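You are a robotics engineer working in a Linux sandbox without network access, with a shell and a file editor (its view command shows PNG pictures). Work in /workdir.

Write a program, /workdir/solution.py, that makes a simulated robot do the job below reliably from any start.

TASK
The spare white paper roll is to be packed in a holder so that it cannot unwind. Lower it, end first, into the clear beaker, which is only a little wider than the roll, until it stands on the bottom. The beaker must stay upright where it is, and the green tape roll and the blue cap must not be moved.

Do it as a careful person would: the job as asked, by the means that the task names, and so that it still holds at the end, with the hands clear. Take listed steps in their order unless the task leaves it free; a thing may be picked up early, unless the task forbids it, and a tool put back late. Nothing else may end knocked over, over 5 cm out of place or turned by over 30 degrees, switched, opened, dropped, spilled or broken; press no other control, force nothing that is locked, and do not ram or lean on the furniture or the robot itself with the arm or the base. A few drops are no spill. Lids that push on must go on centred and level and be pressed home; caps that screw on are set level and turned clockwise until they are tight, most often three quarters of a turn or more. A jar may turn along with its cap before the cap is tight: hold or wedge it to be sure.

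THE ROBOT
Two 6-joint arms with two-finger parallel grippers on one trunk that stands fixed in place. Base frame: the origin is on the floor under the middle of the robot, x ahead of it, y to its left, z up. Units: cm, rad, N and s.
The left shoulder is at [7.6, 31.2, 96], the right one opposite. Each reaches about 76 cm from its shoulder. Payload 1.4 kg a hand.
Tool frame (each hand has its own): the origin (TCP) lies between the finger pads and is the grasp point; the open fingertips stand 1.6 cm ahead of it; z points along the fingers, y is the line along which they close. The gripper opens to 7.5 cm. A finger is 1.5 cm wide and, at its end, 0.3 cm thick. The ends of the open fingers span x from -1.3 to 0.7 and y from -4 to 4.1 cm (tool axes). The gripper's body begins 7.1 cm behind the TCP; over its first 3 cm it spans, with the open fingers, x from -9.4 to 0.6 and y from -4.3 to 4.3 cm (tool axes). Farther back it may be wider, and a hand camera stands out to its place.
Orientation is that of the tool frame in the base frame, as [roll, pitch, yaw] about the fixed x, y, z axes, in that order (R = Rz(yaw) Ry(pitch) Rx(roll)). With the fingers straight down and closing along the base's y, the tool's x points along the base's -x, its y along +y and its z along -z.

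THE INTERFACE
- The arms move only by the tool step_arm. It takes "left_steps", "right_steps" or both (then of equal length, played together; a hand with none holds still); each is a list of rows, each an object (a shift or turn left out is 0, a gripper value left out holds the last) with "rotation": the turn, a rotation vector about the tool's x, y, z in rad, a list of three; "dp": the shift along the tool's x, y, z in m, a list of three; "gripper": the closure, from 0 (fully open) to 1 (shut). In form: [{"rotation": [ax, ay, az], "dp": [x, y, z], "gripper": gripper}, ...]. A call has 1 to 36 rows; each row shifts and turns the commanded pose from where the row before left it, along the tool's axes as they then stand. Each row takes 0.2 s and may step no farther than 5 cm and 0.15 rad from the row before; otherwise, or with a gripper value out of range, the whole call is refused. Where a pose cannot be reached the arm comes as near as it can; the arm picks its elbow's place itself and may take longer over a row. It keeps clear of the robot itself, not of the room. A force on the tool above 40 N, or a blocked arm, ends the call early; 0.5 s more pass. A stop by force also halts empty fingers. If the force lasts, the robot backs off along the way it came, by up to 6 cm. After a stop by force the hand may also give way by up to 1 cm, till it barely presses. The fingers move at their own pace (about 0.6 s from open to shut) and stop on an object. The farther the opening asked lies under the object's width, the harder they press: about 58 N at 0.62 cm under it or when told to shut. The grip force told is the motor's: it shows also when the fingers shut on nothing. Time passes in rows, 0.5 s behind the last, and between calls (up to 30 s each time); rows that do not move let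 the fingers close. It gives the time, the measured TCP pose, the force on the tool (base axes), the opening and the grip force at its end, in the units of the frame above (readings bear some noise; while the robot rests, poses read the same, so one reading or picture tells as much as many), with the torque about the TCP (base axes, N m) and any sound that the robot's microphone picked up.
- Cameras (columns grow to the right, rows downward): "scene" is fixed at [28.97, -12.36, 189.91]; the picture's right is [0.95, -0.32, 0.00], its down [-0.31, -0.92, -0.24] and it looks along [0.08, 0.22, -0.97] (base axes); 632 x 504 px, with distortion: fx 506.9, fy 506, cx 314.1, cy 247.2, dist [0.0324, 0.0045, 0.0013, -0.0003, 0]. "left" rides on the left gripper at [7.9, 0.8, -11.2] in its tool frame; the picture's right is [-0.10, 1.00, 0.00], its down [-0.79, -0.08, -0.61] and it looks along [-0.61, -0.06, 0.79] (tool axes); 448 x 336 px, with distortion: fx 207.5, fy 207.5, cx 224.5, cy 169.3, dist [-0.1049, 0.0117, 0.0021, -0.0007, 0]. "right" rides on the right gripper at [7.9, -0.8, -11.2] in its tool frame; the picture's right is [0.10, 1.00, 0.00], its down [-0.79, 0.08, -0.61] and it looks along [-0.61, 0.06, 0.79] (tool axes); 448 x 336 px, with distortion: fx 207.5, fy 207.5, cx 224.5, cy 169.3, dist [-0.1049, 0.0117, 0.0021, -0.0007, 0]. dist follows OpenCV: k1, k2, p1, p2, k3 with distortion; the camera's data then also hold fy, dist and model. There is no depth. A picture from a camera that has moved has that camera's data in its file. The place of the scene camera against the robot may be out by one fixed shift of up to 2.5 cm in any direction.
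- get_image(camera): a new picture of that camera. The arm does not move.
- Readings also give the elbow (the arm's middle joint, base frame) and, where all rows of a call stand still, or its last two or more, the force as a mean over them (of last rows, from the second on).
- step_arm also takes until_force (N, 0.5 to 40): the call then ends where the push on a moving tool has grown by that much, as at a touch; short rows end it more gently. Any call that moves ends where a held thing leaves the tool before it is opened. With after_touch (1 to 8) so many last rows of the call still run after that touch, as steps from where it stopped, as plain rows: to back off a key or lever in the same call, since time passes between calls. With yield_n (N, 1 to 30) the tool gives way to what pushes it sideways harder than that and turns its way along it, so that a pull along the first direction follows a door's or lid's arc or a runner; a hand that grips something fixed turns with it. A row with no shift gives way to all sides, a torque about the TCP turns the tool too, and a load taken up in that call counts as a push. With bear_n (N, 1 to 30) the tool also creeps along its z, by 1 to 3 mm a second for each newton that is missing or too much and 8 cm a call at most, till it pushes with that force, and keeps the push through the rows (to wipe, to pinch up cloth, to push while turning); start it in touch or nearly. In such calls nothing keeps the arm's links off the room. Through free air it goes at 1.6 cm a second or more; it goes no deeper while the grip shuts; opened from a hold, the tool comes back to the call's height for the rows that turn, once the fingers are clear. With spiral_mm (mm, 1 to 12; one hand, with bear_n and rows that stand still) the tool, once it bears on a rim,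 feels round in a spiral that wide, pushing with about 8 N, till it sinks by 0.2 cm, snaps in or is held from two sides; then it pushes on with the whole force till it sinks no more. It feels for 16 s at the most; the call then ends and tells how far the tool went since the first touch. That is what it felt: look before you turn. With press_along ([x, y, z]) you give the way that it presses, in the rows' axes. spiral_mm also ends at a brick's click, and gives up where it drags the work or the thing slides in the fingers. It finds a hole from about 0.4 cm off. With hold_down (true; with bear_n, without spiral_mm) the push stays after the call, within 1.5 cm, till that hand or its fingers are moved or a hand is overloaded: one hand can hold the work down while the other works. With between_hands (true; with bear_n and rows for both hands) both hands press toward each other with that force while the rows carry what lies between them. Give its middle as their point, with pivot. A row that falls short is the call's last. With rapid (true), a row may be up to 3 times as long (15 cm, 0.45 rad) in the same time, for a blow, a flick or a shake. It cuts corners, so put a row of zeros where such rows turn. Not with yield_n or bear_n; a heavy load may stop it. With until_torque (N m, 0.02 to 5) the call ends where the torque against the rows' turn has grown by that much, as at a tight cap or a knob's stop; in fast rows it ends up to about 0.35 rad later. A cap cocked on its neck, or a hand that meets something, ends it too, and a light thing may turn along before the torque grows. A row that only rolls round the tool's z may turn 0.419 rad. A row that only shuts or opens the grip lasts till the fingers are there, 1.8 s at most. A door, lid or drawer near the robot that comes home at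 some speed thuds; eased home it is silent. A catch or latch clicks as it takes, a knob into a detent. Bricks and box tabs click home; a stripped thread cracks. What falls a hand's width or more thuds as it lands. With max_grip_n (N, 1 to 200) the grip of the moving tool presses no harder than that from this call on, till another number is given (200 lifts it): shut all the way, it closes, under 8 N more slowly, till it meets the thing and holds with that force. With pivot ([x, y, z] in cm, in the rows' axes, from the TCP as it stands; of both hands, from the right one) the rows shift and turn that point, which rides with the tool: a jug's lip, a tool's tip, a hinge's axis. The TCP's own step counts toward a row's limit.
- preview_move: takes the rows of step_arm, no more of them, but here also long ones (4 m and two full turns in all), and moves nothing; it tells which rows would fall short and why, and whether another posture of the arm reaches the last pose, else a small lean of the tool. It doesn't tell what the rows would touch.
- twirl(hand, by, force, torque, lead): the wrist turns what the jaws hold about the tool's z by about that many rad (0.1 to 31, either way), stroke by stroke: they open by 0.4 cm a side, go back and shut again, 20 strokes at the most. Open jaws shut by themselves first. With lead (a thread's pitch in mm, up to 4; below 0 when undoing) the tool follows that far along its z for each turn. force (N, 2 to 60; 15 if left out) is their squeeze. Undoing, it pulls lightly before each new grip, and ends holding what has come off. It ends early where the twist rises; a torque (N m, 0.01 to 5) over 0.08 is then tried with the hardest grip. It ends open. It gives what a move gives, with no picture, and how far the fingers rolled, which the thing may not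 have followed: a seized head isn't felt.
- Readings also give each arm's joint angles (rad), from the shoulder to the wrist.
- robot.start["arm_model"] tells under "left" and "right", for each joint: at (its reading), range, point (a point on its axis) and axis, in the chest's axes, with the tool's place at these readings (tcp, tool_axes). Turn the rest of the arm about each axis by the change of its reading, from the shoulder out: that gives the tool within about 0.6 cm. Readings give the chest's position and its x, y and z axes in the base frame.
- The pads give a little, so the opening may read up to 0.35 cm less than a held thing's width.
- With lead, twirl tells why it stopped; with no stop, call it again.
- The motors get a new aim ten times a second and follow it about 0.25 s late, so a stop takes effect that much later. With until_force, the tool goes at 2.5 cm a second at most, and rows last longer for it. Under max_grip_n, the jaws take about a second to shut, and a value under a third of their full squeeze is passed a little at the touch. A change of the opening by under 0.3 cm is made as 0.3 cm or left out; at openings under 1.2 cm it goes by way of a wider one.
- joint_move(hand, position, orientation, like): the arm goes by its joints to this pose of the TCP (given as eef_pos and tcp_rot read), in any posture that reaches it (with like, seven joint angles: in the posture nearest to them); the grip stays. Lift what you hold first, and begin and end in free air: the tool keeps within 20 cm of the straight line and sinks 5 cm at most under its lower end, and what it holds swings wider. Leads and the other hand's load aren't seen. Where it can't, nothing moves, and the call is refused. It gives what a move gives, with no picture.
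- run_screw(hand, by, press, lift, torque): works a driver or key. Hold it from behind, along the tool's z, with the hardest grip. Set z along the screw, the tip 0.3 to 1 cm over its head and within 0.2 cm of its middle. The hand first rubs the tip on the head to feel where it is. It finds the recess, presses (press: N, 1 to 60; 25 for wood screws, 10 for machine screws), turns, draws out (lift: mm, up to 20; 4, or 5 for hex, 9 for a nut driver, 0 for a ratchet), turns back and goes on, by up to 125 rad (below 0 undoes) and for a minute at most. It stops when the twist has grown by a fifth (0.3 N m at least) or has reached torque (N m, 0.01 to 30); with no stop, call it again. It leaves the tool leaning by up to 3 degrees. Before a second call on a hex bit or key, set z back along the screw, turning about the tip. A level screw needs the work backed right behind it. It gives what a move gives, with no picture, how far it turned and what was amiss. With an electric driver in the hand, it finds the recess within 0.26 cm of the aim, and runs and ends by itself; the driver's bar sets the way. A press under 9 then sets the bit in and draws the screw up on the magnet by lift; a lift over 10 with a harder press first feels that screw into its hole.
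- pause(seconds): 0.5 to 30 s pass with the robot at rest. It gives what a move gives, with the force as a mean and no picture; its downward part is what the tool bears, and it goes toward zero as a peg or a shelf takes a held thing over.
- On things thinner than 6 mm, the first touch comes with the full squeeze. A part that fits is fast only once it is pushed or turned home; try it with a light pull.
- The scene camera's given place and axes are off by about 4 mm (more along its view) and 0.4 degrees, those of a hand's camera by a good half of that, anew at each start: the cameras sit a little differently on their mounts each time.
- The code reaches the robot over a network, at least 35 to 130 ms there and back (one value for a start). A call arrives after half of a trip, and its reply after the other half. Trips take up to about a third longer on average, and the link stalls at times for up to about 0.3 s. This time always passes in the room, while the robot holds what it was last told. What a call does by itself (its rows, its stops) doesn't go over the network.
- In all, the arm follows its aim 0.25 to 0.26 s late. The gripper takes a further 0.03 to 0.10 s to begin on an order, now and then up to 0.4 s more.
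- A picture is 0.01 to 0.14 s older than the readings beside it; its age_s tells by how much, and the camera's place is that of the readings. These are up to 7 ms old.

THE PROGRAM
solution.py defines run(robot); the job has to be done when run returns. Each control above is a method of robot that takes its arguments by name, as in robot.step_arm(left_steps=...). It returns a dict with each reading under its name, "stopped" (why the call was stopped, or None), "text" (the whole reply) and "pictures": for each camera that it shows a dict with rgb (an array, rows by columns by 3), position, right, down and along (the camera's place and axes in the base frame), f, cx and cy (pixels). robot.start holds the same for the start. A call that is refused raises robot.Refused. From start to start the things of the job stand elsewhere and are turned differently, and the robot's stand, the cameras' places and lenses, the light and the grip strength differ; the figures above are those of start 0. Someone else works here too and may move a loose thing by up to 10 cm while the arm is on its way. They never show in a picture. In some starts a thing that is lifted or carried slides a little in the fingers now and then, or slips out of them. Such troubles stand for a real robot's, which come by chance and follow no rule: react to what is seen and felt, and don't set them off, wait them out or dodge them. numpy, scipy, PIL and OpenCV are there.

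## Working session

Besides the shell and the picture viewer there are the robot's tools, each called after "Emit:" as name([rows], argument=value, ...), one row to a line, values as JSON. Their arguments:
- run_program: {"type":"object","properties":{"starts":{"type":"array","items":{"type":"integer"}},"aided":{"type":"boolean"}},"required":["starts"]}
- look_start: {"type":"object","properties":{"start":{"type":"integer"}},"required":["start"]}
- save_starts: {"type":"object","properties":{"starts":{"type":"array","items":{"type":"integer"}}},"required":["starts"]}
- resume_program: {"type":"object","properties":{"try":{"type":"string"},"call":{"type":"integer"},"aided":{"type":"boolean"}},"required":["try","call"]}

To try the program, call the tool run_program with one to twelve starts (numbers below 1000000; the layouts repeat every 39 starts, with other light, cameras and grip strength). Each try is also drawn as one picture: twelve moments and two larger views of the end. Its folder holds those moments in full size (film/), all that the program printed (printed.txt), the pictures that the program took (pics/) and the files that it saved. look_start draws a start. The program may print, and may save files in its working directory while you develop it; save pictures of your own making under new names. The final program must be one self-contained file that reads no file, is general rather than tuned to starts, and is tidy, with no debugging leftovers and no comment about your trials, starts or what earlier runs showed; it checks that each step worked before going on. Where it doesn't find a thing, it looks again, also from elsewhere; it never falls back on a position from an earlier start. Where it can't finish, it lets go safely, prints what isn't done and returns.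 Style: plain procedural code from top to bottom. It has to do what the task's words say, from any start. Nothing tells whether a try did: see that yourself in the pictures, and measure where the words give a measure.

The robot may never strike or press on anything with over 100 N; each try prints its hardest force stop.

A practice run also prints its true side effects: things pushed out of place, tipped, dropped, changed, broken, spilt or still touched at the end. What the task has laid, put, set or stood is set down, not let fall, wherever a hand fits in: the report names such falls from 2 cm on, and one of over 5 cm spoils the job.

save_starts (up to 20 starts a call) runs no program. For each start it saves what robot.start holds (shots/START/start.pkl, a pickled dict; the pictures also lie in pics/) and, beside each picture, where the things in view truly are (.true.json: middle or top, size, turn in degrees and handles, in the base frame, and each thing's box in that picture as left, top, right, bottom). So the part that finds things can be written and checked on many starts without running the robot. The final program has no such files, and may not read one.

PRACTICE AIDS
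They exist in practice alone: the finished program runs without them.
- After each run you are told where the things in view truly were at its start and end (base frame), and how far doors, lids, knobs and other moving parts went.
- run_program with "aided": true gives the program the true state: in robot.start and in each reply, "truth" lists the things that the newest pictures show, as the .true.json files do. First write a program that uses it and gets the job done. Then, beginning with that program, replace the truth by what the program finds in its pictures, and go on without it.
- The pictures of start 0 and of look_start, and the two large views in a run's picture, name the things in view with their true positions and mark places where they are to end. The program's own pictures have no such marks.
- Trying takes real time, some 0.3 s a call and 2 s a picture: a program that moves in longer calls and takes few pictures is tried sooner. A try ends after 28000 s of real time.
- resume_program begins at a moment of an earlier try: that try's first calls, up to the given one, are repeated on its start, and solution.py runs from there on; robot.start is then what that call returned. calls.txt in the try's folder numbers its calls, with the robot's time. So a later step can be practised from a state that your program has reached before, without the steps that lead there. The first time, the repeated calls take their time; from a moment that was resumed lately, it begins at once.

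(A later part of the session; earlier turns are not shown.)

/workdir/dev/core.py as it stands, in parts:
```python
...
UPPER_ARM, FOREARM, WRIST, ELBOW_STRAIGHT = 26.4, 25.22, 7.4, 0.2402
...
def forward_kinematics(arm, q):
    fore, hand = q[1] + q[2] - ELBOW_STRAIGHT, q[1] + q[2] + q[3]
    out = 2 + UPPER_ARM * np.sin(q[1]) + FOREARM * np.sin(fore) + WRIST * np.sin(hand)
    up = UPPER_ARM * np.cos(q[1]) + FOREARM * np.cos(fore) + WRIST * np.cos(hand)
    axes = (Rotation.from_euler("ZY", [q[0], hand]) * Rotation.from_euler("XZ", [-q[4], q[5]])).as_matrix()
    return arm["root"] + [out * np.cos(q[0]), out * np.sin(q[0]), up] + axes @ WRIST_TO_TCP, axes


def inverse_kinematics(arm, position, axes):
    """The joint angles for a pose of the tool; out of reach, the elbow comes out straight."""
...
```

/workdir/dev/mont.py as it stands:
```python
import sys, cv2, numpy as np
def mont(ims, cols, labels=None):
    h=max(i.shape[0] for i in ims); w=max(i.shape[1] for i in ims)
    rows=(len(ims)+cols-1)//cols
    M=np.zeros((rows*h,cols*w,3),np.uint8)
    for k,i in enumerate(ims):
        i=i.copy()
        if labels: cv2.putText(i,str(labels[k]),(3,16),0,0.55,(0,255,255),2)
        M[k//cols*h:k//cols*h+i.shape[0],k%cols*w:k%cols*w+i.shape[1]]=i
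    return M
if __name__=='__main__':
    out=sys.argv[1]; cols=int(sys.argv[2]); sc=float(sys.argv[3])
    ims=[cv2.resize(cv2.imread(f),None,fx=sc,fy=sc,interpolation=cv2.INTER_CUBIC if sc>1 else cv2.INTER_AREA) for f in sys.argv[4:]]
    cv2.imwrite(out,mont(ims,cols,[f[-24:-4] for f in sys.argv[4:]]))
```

Emit:
run_program(starts=[5,27,2], aided=true)

```text
start 5: the program ran to its end; ended at 279 s after 97 calls; force stops 0; side effects: roll is still touched; picture: runs/012_start5/film.png
truly, at the start (base frame, cm): paper roll middle [56.8, 10.0, 92.8], turned 115.0 degrees; lab beaker middle [63.0, -2.4, 94.7], turned -171.0 degrees; insulating tape middle [80.8, 14.9, 90.9], turned -134.0 degrees; cap middle [63.0, 24.3, 91.3], turned -90.0 degrees; blue crate middle [60.5, -43.5, 95.2], turned -90.0 degrees
truly, at the end (base frame, cm): paper roll middle [52.4, 7.0, 120.6], turned 107.0 degrees; lab beaker middle [63.0, -2.4, 94.7], turned -171.0 degrees; insulating tape middle [80.8, 14.9, 90.9], turned -134.0 degrees; cap middle [63.0, 24.3, 91.3], turned -90.0 degrees; blue crate middle [60.5, -43.5, 95.2], turned -90.0 degrees
] pitch 41.1 depth 2.46 w 5.38 lean [ 2.24 -7.63 -1.99] t 188.8
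  fit#27 left roll s=1.60 at [ 57.97   5.37 115.93] moved [-0.12  0.02  0.03] daxis [-0.02  0.   -0.01] err [ 2.27  0.87 -2.97]
  held left [ 1.08 -0.01  1.46] pitch 42.7 depth 2.56 w 5.38 lean [ 2.24 -7.63 -1.99] t 195.4
  fit#28 left roll s=1.19 at [ 50.69  28.93 112.76] moved [ 0.1   0.02 -0.09] daxis [ 0.03  0.01 -0.  ] err [ 0.79  0.33 -1.84]
  held left [ 1.07 -0.01  1.6 ] pitch 40.6 depth 2.45 w 5.38 lean [ 2.24 -7.63 -1.99] t 201.7
  fit#29 left roll s=1.46 at [ 55.16   3.22 113.72] moved [-0.12  0.04  0.01] daxis [ 0.02 -0.02  0.01] err [ 2.16  1.02 -2.58]
  held left [ 1.12 -0.    1.47] pitch 39.2 depth 2.49 w 5.38 lean [ 2.24 -7.63 -1.99] t 207.9
  fit#30 left roll s=1.52 at [ 72.2   20.45 112.87] moved [ 0.07 -0.03 -0.01] daxis [-0.02  0.03 -0.02] err [ 3.2  -0.25 -3.43]
  held left [1.12 0.01 1.55] pitch 41.2 depth 2.45 w 5.38 lean [ 2.24 -7.63 -1.99] t 216.5
  fit#31 left roll s=1.55 at [ 47.65  13.44 118.54] moved [-0.04  0.05  0.  ] daxis [ 0.05  0.01 -0.  ] err [ 3.55 -0.46 -2.96]
  held left [1.11 0.01 1.49] pitch 38.8 depth 2.49 w 5.38 lean [ 2.24 -7.63 -1.99] t 226.2
  fit#32 left roll s=1.69 at [ 64.28   5.61 118.81] moved [ 0.01 -0.03 -0.03] daxis [-0.01 -0.02 -0.03] err [ 2.98  0.01 -3.19]
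  held left [ 1.11 -0.02  1.52] pitch 38.3 depth 2.47 w 5.38 lean [ 2.24 -7.63 -1.99] t 240.4
  fit#33 left roll s=1.40 at [ 53.41  26.91 119.17] moved [ 0.05  0.03 -0.04] daxis [-0.02  0.02 -0.01] err [ 2.51  0.21 -3.23]
  held left [ 1.15 -0.01  1.57] pitch 39.5 depth 2.40 w 5.38 lean [ 2.24 -7.63 -1.99] t 249.2
  fit#34 left roll s=1.45 at [ 52.02   7.23 115.72] moved [-0.05  0.02  0.1 ] daxis [-0.03  0.02 -0.01] err [ 1.82  0.93 -2.88]
  held left [ 1.08 -0.01  1.48] pitch 41.5 depth 2.53 w 5.38 lean [ 2.24 -7.63 -1.99] t 257.1
  fit#35 left roll s=1.67 at [ 58.64   1.65 115.45] moved [ 0.06 -0.02 -0.02] daxis [ 0.01  0.01 -0.01] err [ 2.44  0.15 -3.15]
  held left [ 1.07 -0.01  1.55] pitch 40.8 depth 2.49 w 5.38 lean [ 2.24 -7.63 -1.99] t 263.5
  fit#36 left roll s=1.46 at [ 57.81   3.35 115.1 ] moved [ 0.02 -0.   -0.01] daxis [-0.01 -0.   -0.01] err [ 2.41  0.75 -2.8 ]
  held left [ 1.08 -0.01  1.57] pitch 41.4 depth 2.48 w 5.38 lean [ 2.24 -7.63 -1.99] t 270.5
  fit#37 left roll s=1.83 at [ 55.97   6.55 117.26] moved [-0.08  0.09 -0.  ] daxis [ 0.01 -0.03  0.01] err [ 3.57 -0.45 -3.34]
  held left [ 1.11 -0.01  1.46] pitch 39.2 depth 2.51 w 5.38 lean [ 2.24 -7.63 -1.99] t 279.1

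start 27: the program ran to its end; ended at 295 s after 103 calls; force stops 0; side effects: roll is still touched; picture: runs/012_start27/film.png
truly, at the start (base frame, cm): paper roll middle [55.1, 11.8, 92.8], turned 44.0 degrees; lab beaker middle [61.5, 1.7, 94.7], turned -97.0 degrees; insulating tape middle [65.4, 13.7, 90.9], turned -68.0 degrees; cap middle [58.0, 24.5, 91.3], turned -90.0 degrees; blue crate middle [55.5, -48.5, 95.2], turned -90.0 degrees
truly, at the end (base frame, cm): paper roll middle [70.2, 29.6, 110.6], turned 81.0 degrees; lab beaker middle [61.5, 1.7, 94.7], turned -97.0 degrees; insulating tape middle [65.4, 13.7, 90.9], turned -68.0 degrees; cap middle [58.0, 24.5, 91.3], turned -90.0 degrees; blue crate middle [55.5, -48.5, 95.2], turned -90.0 degrees
 -0.02  1.7 ] pitch 31.3 depth 0.54 w 5.32 lean [-0.58  3.63  0.4 ] t 216.4
  fit#29 left roll s=1.62 at [ 64.72  25.99 111.88] moved [-0.06 -0.02 -0.01] daxis [-0.01 -0.   -0.01] err [-0.68  0.39  1.78]
  held left [ 3.2  -0.03  1.64] pitch 32.4 depth 0.59 w 5.32 lean [-0.58  3.63  0.4 ] t 223.3
  fit#30 left roll s=1.43 at [ 47.6    2.97 115.54] moved [-0.09  0.06 -0.19] daxis [ 0.05 -0.01  0.02] err [-0.7   0.07  1.74]
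  held left [ 3.39 -0.02  1.55] pitch 29.5 depth 0.40 w 5.32 lean [-0.58  3.63  0.4 ] t 230.2
  fit#31 left roll s=1.47 at [ 59.03   1.56 110.62] moved [ 0.17 -0.07  0.17] daxis [-0.04  0.01 -0.01] err [-0.27  0.06  1.72]
  held left [ 3.18 -0.03  1.68] pitch 32.1 depth 0.57 w 5.32 lean [-0.58  3.63  0.4 ] t 235.9
  fit#32 left roll s=1.53 at [ 46.7    4.22 111.55] moved [-0.02  0.03 -0.01] daxis [ 0.01 -0.01  0.  ] err [-0.2  -0.18  1.65]
  held left [ 3.2  -0.02  1.66] pitch 31.2 depth 0.55 w 5.32 lean [-0.58  3.63  0.4 ] t 241.1
  fit#33 left roll s=1.71 at [ 53.24   0.96 110.78] moved [ 0.01 -0.02  0.02] daxis [-0. -0.  0.] err [-0.66 -0.04  1.68]
  held left [ 3.2  -0.04  1.67] pitch 31.3 depth 0.55 w 5.32 lean [-0.58  3.63  0.4 ] t 246.4
  fit#34 left roll s=2.00 at [ 48.03   9.14 118.24] moved [ 0.02 -0.03 -0.03] daxis [ 0.01 -0.    0.  ] err [-0.57 -0.36  1.44]
  held left [ 3.22 -0.04  1.71] pitch 30.9 depth 0.50 w 5.32 lean [-0.58  3.63  0.4 ] t 253.2
  fit#35 left roll s=2.02 at [ 68.85   7.19 112.82] moved [-0.01  0.02  0.01] daxis [-0.02 -0.   -0.01] err [-1.35  0.29  1.52]
  held left [ 3.21 -0.04  1.69] pitch 31.9 depth 0.55 w 5.32 lean [-0.58  3.63  0.4 ] t 261.0
  fit#36 left roll s=1.88 at [ 57.63   2.31 116.12] moved [ 0.   -0.01 -0.  ] daxis [ 0.01  0.   -0.  ] err [-0.77 -0.09  1.72]
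  held left [ 3.21 -0.04  1.69] pitch 31.1 depth 0.52 w 5.32 lean [-0.58  3.63  0.4 ] t 268.4
  fit#37 left roll s=1.72 at [ 50.22  27.38 111.2 ] moved [ 0.01  0.01 -0.01] daxis [-0. -0.  0.] err [-0.08 -0.02  1.  ]
  held left [ 3.2  -0.03  1.71] pitch 31.3 depth 0.52 w 5.32 lean [-0.58  3.63  0.4 ] t 275.9
  fit#38 left roll s=1.72 at [ 54.36   0.28 113.74] moved [-0.07 -0.    0.01] daxis [-0. -0.  0.] err [-0.64 -0.12  1.54]
  held left [ 3.23 -0.03  1.64] pitch 31.6 depth 0.55 w 5.32 lean [-0.58  3.63  0.4 ] t 283.1
  fit#39 left roll s=2.02 at [ 69.46  29.91 112.05] moved [ 0.07 -0.   -0.01] daxis [ 0.01  0.   -0.  ] err [-0.74  0.31  1.45]
  held left [ 3.21 -0.04  1.71] pitch 30.9 depth 0.51 w 5.32 lean [-0.58  3.63  0.4 ] t 294.7

start 2: the program ran to its end; ended at 281 s after 102 calls; force stops 0; side effects: roll is still touched; picture: runs/012_start2/film.png
truly, at the start (base frame, cm): paper roll middle [55.2, 20.2, 92.8], turned 53.0 degrees; lab beaker middle [64.2, 1.2, 94.7], turned 41.0 degrees; insulating tape middle [76.2, 29.3, 90.9], turned -66.0 degrees; cap middle [54.6, 36.5, 91.3], turned -90.0 degrees; blue crate middle [60.5, -48.5, 95.2], turned -90.0 degrees
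truly, at the end (base frame, cm): paper roll middle [70.0, 31.9, 111.4], turned 84.0 degrees; lab beaker middle [64.2, 1.2, 94.7], turned 41.0 degrees; insulating tape middle [76.2, 29.3, 90.9], turned -66.0 degrees; cap middle [54.6, 36.5, 91.3], turned -90.0 degrees; blue crate middle [60.5, -48.5, 95.2], turned -90.0 degrees
.24] pitch 40.5 depth 2.62 w 5.37 lean [-0.91  4.06  0.82] t 204.7
  fit#29 left roll s=1.36 at [ 64.58  25.75 113.86] moved [ 0.46 -0.02  0.08] daxis [-0.01  0.02 -0.  ] err [-0.72 -0.05  1.96]
  held left [ 1.11 -0.16  1.69] pitch 40.6 depth 2.37 w 5.37 lean [-0.91  4.06  0.82] t 211.5
  fit#30 left roll s=1.25 at [ 47.7    2.92 118.16] moved [-0.08  0.19 -0.05] daxis [-0.01  0.   -0.01] err [-0.7  -0.18  1.96]
  held left [ 1.17 -0.03  1.53] pitch 41.3 depth 2.44 w 5.37 lean [-0.91  4.06  0.82] t 218.3
  fit#31 left roll s=1.20 at [ 59.29   1.5  112.58] moved [-0.02 -0.01 -0.01] daxis [ 0.    0.01 -0.  ] err [-0.51 -0.2   1.78]
  held left [ 1.18 -0.05  1.52] pitch 41.3 depth 2.43 w 5.37 lean [-0.91  4.06  0.82] t 223.8
  fit#32 left roll s=1.26 at [ 47.31   3.7  113.35] moved [ 0.03 -0.    0.02] daxis [-0.   -0.01  0.  ] err [-0.29 -0.5   1.65]
  held left [ 1.15 -0.04  1.53] pitch 41.1 depth 2.44 w 5.37 lean [-0.91  4.06  0.82] t 228.8
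  fit#33 left roll s=1.37 at [ 53.73   2.06 112.43] moved [-0.19  0.1   0.04] daxis [0.04 0.01 0.01] err [-0.67 -0.24  2.03]
  held left [ 1.15 -0.03  1.31] pitch 38.7 depth 2.56 w 5.37 lean [-0.91  4.06  0.82] t 234.1
  fit#34 left roll s=1.57 at [ 48.55  11.1  118.95] moved [ 0.17 -0.06 -0.07] daxis [-0.02 -0.03  0.04] err [ 0.05 -0.2   1.75]
  held left [ 1.15 -0.07  1.5 ] pitch 40.8 depth 2.47 w 5.37 lean [-0.91  4.06  0.82] t 240.8
  fit#35 left roll s=1.52 at [ 69.23   9.13 113.94] moved [-0.07  0.   -0.02] daxis [ 0.01  0.01 -0.02] err [-1.17 -0.07  2.24]
  held left [ 1.18 -0.06  1.43] pitch 40.4 depth 2.48 w 5.37 lean [-0.91  4.06  0.82] t 248.3
  fit#36 left roll s=1.39 at [ 57.98   4.21 116.29] moved [ 0.08 -0.   -0.01] daxis [ 0.01 -0.    0.01] err [-0.42 -0.09  2.29]
  held left [ 1.16 -0.07  1.51] pitch 40.1 depth 2.44 w 5.37 lean [-0.91  4.06  0.82] t 255.5
  fit#37 left roll s=1.19 at [ 50.78  28.51 112.5 ] moved [-0.15 -0.03  0.11] daxis [ 0.02  0.03 -0.01] err [ 0.08 -0.09  1.3 ]
  held left [ 1.18 -0.05  1.33] pitch 38.5 depth 2.53 w 5.37 lean [-0.91  4.06  0.82] t 262.9
  fit#38 left roll s=1.31 at [ 54.85   1.64 114.51] moved [-0.06 -0.24 -0.17] daxis [ 0.01 -0.01  0.02] err [-0.45 -0.46  1.91]
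  held left [ 1.47 -0.    1.4 ] pitch 38.3 depth 2.25 w 5.37 lean [-0.91  4.06  0.82] t 269.9
  fit#39 left roll s=1.51 at [ 70.06  31.95 113.22] moved [0.33 0.2  0.1 ] daxis [-0.03 -0.   -0.01] err [0.06 0.05 1.82]
  held left [ 1.13 -0.08  1.61] pitch 40.1 depth 2.40 w 5.37 lean [-0.91  4.06  0.82] t 281.0
```

```bash
cd /workdir; grep -E "held|!!|TROUBLE" runs/012_start27/printed.txt | cut -c1-70 | head -20; cat > dev/j1.py <<'E'
import sys,pickle;sys.path.insert(0,'dev')
from core import *
from scipy.optimize import least_squares
np.set_printoptions(precision=2,suppress=True,linewidth=200)
arm={"root":np.array([6.,30,96]),"lean":np.eye(3)}
def grav(q):
    fore,hand=q[1]+q[2]-ELBOW_STRAIGHT,q[1]+q[2]+q[3]
    t4=np.sin(hand)*np.cos(q[4]);t3=np.sin(fore)*2+t4*.5;t2=np.sin(q[1])*2+t3*.6
    return np.array([0,t2/3,t3/2.5,t4,np.cos(hand)*np.sin(q[4]),0])
for run in sys.argv[1:]:
    D=pickle.load(open(f'runs/{run}/d.pkl','rb'));D=[d for d in D if 'paper roll' in d['truth']]
    H=[d for d in D if d['tag']=='held'];hc=np.median([d['c'] for d in H],0)
    Q=[]
    for d in D:
        q=inverse_kinematics(arm,d['pos'],Rotation.from_euler('xyz',d['rot']).as_matrix());q[0]+=d['slack'];Q.append(q)
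    def res(x,use,show=False):
        out=[]
        for d,q in zip(D,Q):
            p,R=forward_kinematics(arm,q+x[:6]+use[0]*x[6:12]*grav(q))
            T=d['truth']['paper roll']
            if d['tag']=='held':
                e=p+R@(hc+x[12:15])+use[1]*x[15:18]-T['centre'];out+=list(e/.1);ax=None
            else:
                e=p+R@d['c']+use[1]*x[15:18]-T['centre']-[0,0,.05];ax=np.degrees(R@d['a'])[:2];out+=list(e/.25)+list(ax/1)
            if show:print(d['tag'],e,ax,q)
        return np.r_[out,x[:6]/.1,x[6:12]/.03,x[12:15]/.1,x[15:]/.5]
    for use in((0,0),(1,0),(0,1),(1,1)):
        r=least_squares(res,np.zeros(18),args=(use,));n=len(r.fun)-18
        print(run,use,'rms %.2f'%np.sqrt((r.fun[:n]**2).mean()),'dq',np.degrees(r.x[:6]),'g',np.degrees(r.x[6:12]),r.x[12:15],r.x[15:])
        if use==(0,0) and run.endswith('5'):res(r.x,use,True)
E
python3 dev/j1.py 012_start5 012_start27 012_start2
```

```text
  held left [ 1.24 -0.01  1.26] pitch 39.6 depth 2.54 w 5.36 lean [-0.
  held left [ 1.26 -0.02  1.25] pitch 38.5 depth 2.51 w 5.36 lean [-0.
  held left [ 2.13 -0.03  1.46] pitch 37.5 depth 1.68 w 5.36 lean [-0.
  held left [ 2.11 -0.06  1.58] pitch 36.4 depth 1.61 w 5.36 lean [-0.
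  held left [ 2.43 -0.03  1.45] pitch 35.8 depth 1.42 w 5.36 lean [-0.
  held left [ 3.18 -0.03  1.66] pitch 33.1 depth 0.61 w 5.32 lean [-0.
  held left [ 3.21 -0.03  1.7 ] pitch 31.8 depth 0.54 w 5.32 lean [-0.
  held left [ 3.2  -0.03  1.71] pitch 31.3 depth 0.53 w 5.32 lean [-0.
  held left [ 3.17 -0.03  1.71] pitch 31.9 depth 0.57 w 5.32 lean [-0.
  held left [ 3.22 -0.03  1.67] pitch 31.9 depth 0.54 w 5.32 lean [-0.
  held left [ 3.23 -0.02  1.68] pitch 31.4 depth 0.52 w 5.32 lean [-0.
  held left [ 3.21 -0.03  1.7 ] pitch 31.6 depth 0.53 w 5.32 lean [-0.
  held left [ 3.27 -0.02  1.66] pitch 32.1 depth 0.51 w 5.32 lean [-0.
  held left [ 3.19 -0.02  1.71] pitch 31.5 depth 0.54 w 5.32 lean [-0.
  held left [ 3.22 -0.03  1.73] pitch 31.7 depth 0.51 w 5.32 lean [-0.
  held left [ 3.2  -0.02  1.79] pitch 30.6 depth 0.48 w 5.32 lean [-0.
  held left [ 3.19 -0.02  1.7 ] pitch 31.3 depth 0.54 w 5.32 lean [-0.
  held left [ 3.2  -0.03  1.64] pitch 32.4 depth 0.59 w 5.32 lean [-0.
  held left [ 3.39 -0.02  1.55] pitch 29.5 depth 0.40 w 5.32 lean [-0.
  held left [ 3.18 -0.03  1.68] pitch 32.1 depth 0.57 w 5.32 lean [-0.
012_start5 (0, 0) rms 5.55 dq [-0.47 -3.46  1.73 -3.11 -1.65 -1.95] g [-0. -0.  0. -0. -0. -0.] [-0.08  0.08 -1.18] [0. 0. 0.]
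look [-0.39 -0.1  -1.08] [ 1.9  -0.88] [-0.38  0.11  1.55  0.78  0.    0.  ]
look [ 0.3  -0.66  0.39] [2.08 0.12] [-0.36  0.62  1.06  1.22  0.04  0.  ]
look [ 0.89  0.09 -0.67] [ 1.01 -2.02] [-0.55  0.18  1.74  0.36  0.05  0.02]
look [-0.16 -0.58 -0.82] [ 1.71 -0.18] [-0.22  0.22  1.63  0.43  0.05  0.02]
look [-0.01 -0.17 -1.9 ] [ 1.3  -1.15] [-0.39 -0.1   1.83  0.56  0.04  0.02]
look [ 0.43 -0.3   0.48] [ 2.69 -1.32] [-0.38  0.61  1.07  0.89  0.04  0.02]
held [-0.19 -0.17  1.45] None [-0.26  0.46  0.5   1.33  0.06  0.01]
held [-0.36 -0.91 -0.43] None [-0.04  0.04  1.26  0.76  0.06  0.01]
held [-0.04 -0.59 -0.68] None [-0.14  0.02  1.54  0.37  0.06  0.02]
held [ 0.17 -1.36 -0.44] None [0.07 0.1  1.52 0.31 0.06 0.02]
held [-0.06 -0.6   1.31] None [-0.13  0.52  0.54  1.32  0.05  0.02]
held [ 0.25  0.85 -0.42] None [-0.55  0.07  1.46  0.43  0.07  0.02]
held [ 0.32 -0.77  0.02] None [-0.14  0.4   1.24  0.22  0.06  0.03]
held [ 0.38 -1.35 -0.55] None [0.05 0.22 1.48 0.05 0.05 0.03]
held [0.15 0.64 0.39] None [-0.48  0.44  0.95  0.66  0.05  0.03]
held [ 0.56 -0.9  -0.64] None [-0.1   0.23  1.6  -0.19  0.06  0.03]
held [ 0.53  0.9  -0.83] None [-0.6  -0.02  1.58  0.23  0.06  0.03]
held [0.37 0.44 0.3 ] None [-0.51  0.48  1.03  0.42  0.06  0.03]
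held [ 0.2   1.12 -0.02] None [-0.59  0.17  1.28  0.67  0.06  0.02]
held [ 0.36  0.66 -0.09] None [-0.57  0.25  1.38  0.31  0.14 -0.01]
held [ 0.82 -0.32 -0.09] None [-0.29  0.58  1.13 -0.07 -0.05  0.04]
held [0.21 0.47 0.37] None [-0.55  0.5   0.83  0.67  0.38 -0.12]
held [-0.28 -0.85  1.27] None [-0.1   0.49  0.59  1.42  0.28 -0.3 ]
held [0.34 0.58 0.87] None [-0.59  0.59  0.64  0.92  0.35 -0.15]
held [ 0.89 -0.65  0.24] None [-0.05  0.66  0.97  0.08 -0.37  0.09]
held [ 0.64 -0.22 -0.96] None [-0.02 -0.1   1.9  -0.14 -0.74 -1.06]
held [0.74 0.12 0.53] None [-0.47  0.6   0.75  0.51  0.04  0.95]
held [ 0.3  -0.63 -0.73] None [-0.28 -0.02  1.54  0.3   0.5   0.28]
held [-0.04  0.8   0.36] None [-0.51  0.37  0.87  0.91  0.1   0.11]
held [0.21 0.03 0.81] None [-0.37  0.62  0.67  0.84 -0.13 -1.23]
held [0.41 0.63 0.66] None [-0.59  0.56  0.75  0.73  0.27  0.42]
held [ 1.07 -0.   -0.48] None [-0.61  0.13  1.77 -0.28  0.24  1.32]
012_start5 (1, 0) rms 4.38 dq [-0.58 -6.62 13.8  -6.42 -1.11 -2.53] g [ -0.     2.88 -10.59   1.99   2.02  -0.  ] [-0.26  0.09 -1.06] [0. 0. 0.]
012_start5 (0, 1) rms 0.99 dq [ 0.05  0.56 -1.92 -6.96 -0.64 -3.28] g [-0.  0. -0.  0. -0. -0.] [-0.09 -0.07 -0.02] [-3.76  0.64 -0.42]
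012_start5 (1, 1) rms 0.86 dq [-0.01  0.64  1.29 -7.67 -0.55 -3.3 ] g [-0.   -0.1  -2.65  0.6   0.31  0.  ] [-0.06 -0.04 -0.14] [-3.65  0.62  0.14]
012_start27 (0, 0) rms 2.39 dq [-0.85  0.82 -0.25  2.24  3.19 -2.84] g [-0. -0. -0.  0.  0. -0.] [0.02 0.09 0.35] [0. 0. 0.]
012_start27 (1, 0) rms 1.97 dq [-1.02  2.75 -5.49  3.29  3.58 -3.04] g [-0.   -1.74  4.    0.26  1.22  0.  ] [-0.05  0.17  0.23] [0. 0. 0.]
012_start27 (0, 1) rms 1.76 dq [-0.82 -0.55  1.17  2.98  2.71 -2.42] g [-0.  0. -0.  0.  0. -0.] [-0.    0.12 -0.01] [ 1.16 -0.26  0.08]
012_start27 (1, 1) rms 1.61 dq [-0.94  0.8  -2.04  3.48  3.06 -2.69] g [-0.   -1.    2.07  0.23  2.45  0.  ] [-0.06  0.16 -0.01] [ 0.94 -0.19 -0.06]
012_start2 (0, 0) rms 1.52 dq [ 0.23  1.76 -1.32  2.96 -0.52  2.37] g [ 0. -0. -0. -0. -0.  0.] [0.05 0.   0.18] [0. 0. 0.]
012_start2 (1, 0) rms 1.27 dq [ 0.11  2.69 -3.99  2.59 -0.31  2.35] g [ 0.   -0.91  1.97  1.38 -0.54 -0.  ] [-0.    0.05  0.16] [0. 0. 0.]
012_start2 (0, 1) rms 0.60 dq [ 0.08  0.59 -0.33  3.65 -0.87  2.84] g [ 0. -0. -0. -0. -0.  0.] [ 0.03  0.   -0.15] [ 1.01 -0.03 -0.11]
012_start2 (1, 1) rms 0.53 dq [ 0.06  0.79 -0.9   2.94 -0.79  2.8 ] g [ 0.   -0.17  0.3   1.18  0.97 -0.  ] [-0.01  0.02 -0.09] [ 0.95 -0.03 -0.11]
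```

```bash
cd /workdir; python3 - <<'E'
import json,glob,numpy as np
R=[]
for n in range(39):
    f=glob.glob(f'shots/{n}/**/*scene*.true.json',recursive=True)[0]
    T=json.load(open(f))
    T=T if isinstance(T,list) else T.get('things',T)
    T={t['name']:t for t in T}
    c=lambda k:np.array(T[k].get('centre') or T[k].get('middle'))[:2]
    r,b=c('paper roll'),c('lab beaker')
    d=lambda p,s:np.linalg.norm(p-[6,30*s])
    R.append((min(d(b,1),d(b,-1)),n,r,b,d(r,1),d(r,-1),d(b,1),d(b,-1),np.linalg.norm(r-b),min(np.linalg.norm(r-c(k)) for k in('cap','insulating tape'))))
for x in sorted(R,key=lambda x:x[0]):print('%2d roll %s beaker %s | roll L %.0f R %.0f | beaker L %.1f R %.1f | gap %.0f other %.0f'%x[1:])
E
```

```text
24 roll [59.2 35.7] beaker [51.4 16.2] | roll L 54 R 85 | beaker L 47.5 R 64.8 | gap 21 other 9
 0 roll [59.7 26. ] beaker [51.4 14.1] | roll L 54 R 78 | beaker L 48.1 R 63.3 | gap 15 other 14
36 roll [64.  24.5] beaker [53.6 15.6] | roll L 58 R 80 | beaker L 49.7 R 65.9 | gap 14 other 12
10 roll [52.8 24.9] beaker [49.4 -4.3] | roll L 47 R 72 | beaker L 55.3 R 50.4 | gap 29 other 10
 4 roll [57.1 34. ] beaker [54.9 16.1] | roll L 51 R 82 | beaker L 50.8 R 67.2 | gap 18 other 11
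 8 roll [51.6 33.7] beaker [49.3  2.9] | roll L 46 R 78 | beaker L 51.1 R 54.4 | gap 31 other 8
31 roll [59.7  6.1] beaker [49.7 -3.3] | roll L 59 R 65 | beaker L 54.9 R 51.2 | gap 14 other 15
35 roll [51.2 23.6] beaker [60.1 19. ] | roll L 46 R 70 | beaker L 55.2 R 73.0 | gap 10 other 14
25 roll [71.4 19.6] beaker [54.6 -3.4] | roll L 66 R 82 | beaker L 59.0 R 55.4 | gap 28 other 14
23 roll [56.3 21.9] beaker [54.1 -2.2] | roll L 51 R 72 | beaker L 57.9 R 55.6 | gap 24 other 18
17 roll [58.2 21.4] beaker [57.8  9.8] | roll L 53 R 73 | beaker L 55.6 R 65.3 | gap 12 other 12
32 roll [49.5  5.7] beaker [58.4 -9.9] | roll L 50 R 56 | beaker L 65.9 R 56.1 | gap 18 other 14
26 roll [63.4 30.4] beaker [59.6  8.6] | roll L 57 R 83 | beaker L 57.7 R 66.1 | gap 22 other 11
29 roll [58.6 15.3] beaker [59.2 -6.4] | roll L 55 R 69 | beaker L 64.5 R 58.2 | gap 22 other 17
 7 roll [69.5 15.9] beaker [58.2 -3. ] | roll L 65 R 78 | beaker L 61.8 R 58.8 | gap 22 other 7
34 roll [58.1 14.3] beaker [62.3 -7.1] | roll L 54 R 68 | beaker L 67.4 R 60.8 | gap 22 other 16
33 roll [63.3 21.3] beaker [61.3  3.7] | roll L 58 R 77 | beaker L 61.2 R 64.8 | gap 18 other 14
27 roll [55.1 11.8] beaker [61.5  1.7] | roll L 52 R 64 | beaker L 62.3 R 63.9 | gap 12 other 10
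38 roll [55.4 15.9] beaker [62.3  1.7] | roll L 51 R 67 | beaker L 63.0 R 64.6 | gap 16 other 21
 5 roll [56.8 10. ] beaker [63.  -2.4] | roll L 55 R 65 | beaker L 65.6 R 63.3 | gap 14 other 16
13 roll [66.3 14.5] beaker [ 68.  -16.9] | roll L 62 R 75 | beaker L 77.7 R 63.4 | gap 31 other 9
37 roll [53.8 28.9] beaker [ 68.5 -15.3] | roll L 48 R 76 | beaker L 77.2 R 64.2 | gap 47 other 10
 2 roll [55.2 20.2] beaker [64.2  1.2] | roll L 50 R 70 | beaker L 64.9 R 66.0 | gap 21 other 16
 9 roll [60.8 15.7] beaker [64.7  1.8] | roll L 57 R 71 | beaker L 65.1 R 66.8 | gap 14 other 11
21 roll [62.4 21.1] beaker [ 69.4 -14.1] | roll L 57 R 76 | beaker L 77.2 R 65.4 | gap 36 other 11
16 roll [60.8 28.9] beaker [67.  -5.9] | roll L 55 R 80 | beaker L 70.8 R 65.6 | gap 35 other 10
 6 roll [57.4 24.4] beaker [66.2 -2.9] | roll L 52 R 75 | beaker L 68.6 R 66.0 | gap 29 other 15
15 roll [55.4  9.9] beaker [66.6  3.6] | roll L 53 R 64 | beaker L 66.1 R 69.3 | gap 13 other 18
19 roll [65.9 24.8] beaker [67.5  5.6] | roll L 60 R 81 | beaker L 66.2 R 71.1 | gap 19 other 9
 1 roll [68.6 13.3] beaker [69.1 -7.9] | roll L 65 R 76 | beaker L 73.6 R 66.9 | gap 21 other 11
11 roll [65.1 12.1] beaker [ 71.3 -11.2] | roll L 62 R 73 | beaker L 77.2 R 68.0 | gap 24 other 10
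 3 roll [50.7 15.8] beaker [69.4  3.3] | roll L 47 R 64 | beaker L 68.8 R 71.6 | gap 22 other 18
18 roll [53.9 12.9] beaker [71.4  1.2] | roll L 51 R 64 | beaker L 71.5 R 72.5 | gap 21 other 14
30 roll [65.8 23.6] beaker [73.3 -3.1] | roll L 60 R 80 | beaker L 75.0 R 72.5 | gap 28 other 8
22 roll [65.4 19.4] beaker [76.2 -3.2] | roll L 60 R 77 | beaker L 77.7 R 75.1 | gap 25 other 12
12 roll [61.  14.4] beaker [78.  -4.1] | roll L 57 R 71 | beaker L 79.7 R 76.5 | gap 25 other 14
20 roll [61.8  8.4] beaker [79.8 -7.6] | roll L 60 R 68 | beaker L 82.8 R 77.1 | gap 24 other 15
28 roll [59.3 30.2] beaker [77.3 -0.2] | roll L 53 R 80 | beaker L 77.4 R 77.3 | gap 35 other 9
14 roll [59.8 20.6] beaker [80.3 -8.6] | roll L 55 R 74 | beaker L 83.7 R 77.3 | gap 36 other 9
```

```bash
cd /workdir; ls runs/011_start3/film; python3 - <<'E'
import pickle,numpy as np
D=pickle.load(open('runs/012_start2/d.pkl','rb'));print(repr(D[3]['j']),repr(D[3]['pos']),repr(D[3]['rot']))
E
python3 dev/show.py '011_start3:27,28,30,33' -f
```

```text
00_0s.png
01_20s.png
02_43s.png
03_65s.png
04_93s.png
05_115s.png
06_149s.png
07_170s.png
08_216s.png
09_243s.png
10_298s.png
11_339s.png
array([ 0.0113    ,  0.525     ,  1.025     ,  1.225     , -0.01379633,
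       -0.01      ]) array([ 50.11,  30.35, 101.35]) array([-3.124,  0.367, -3.116])
```

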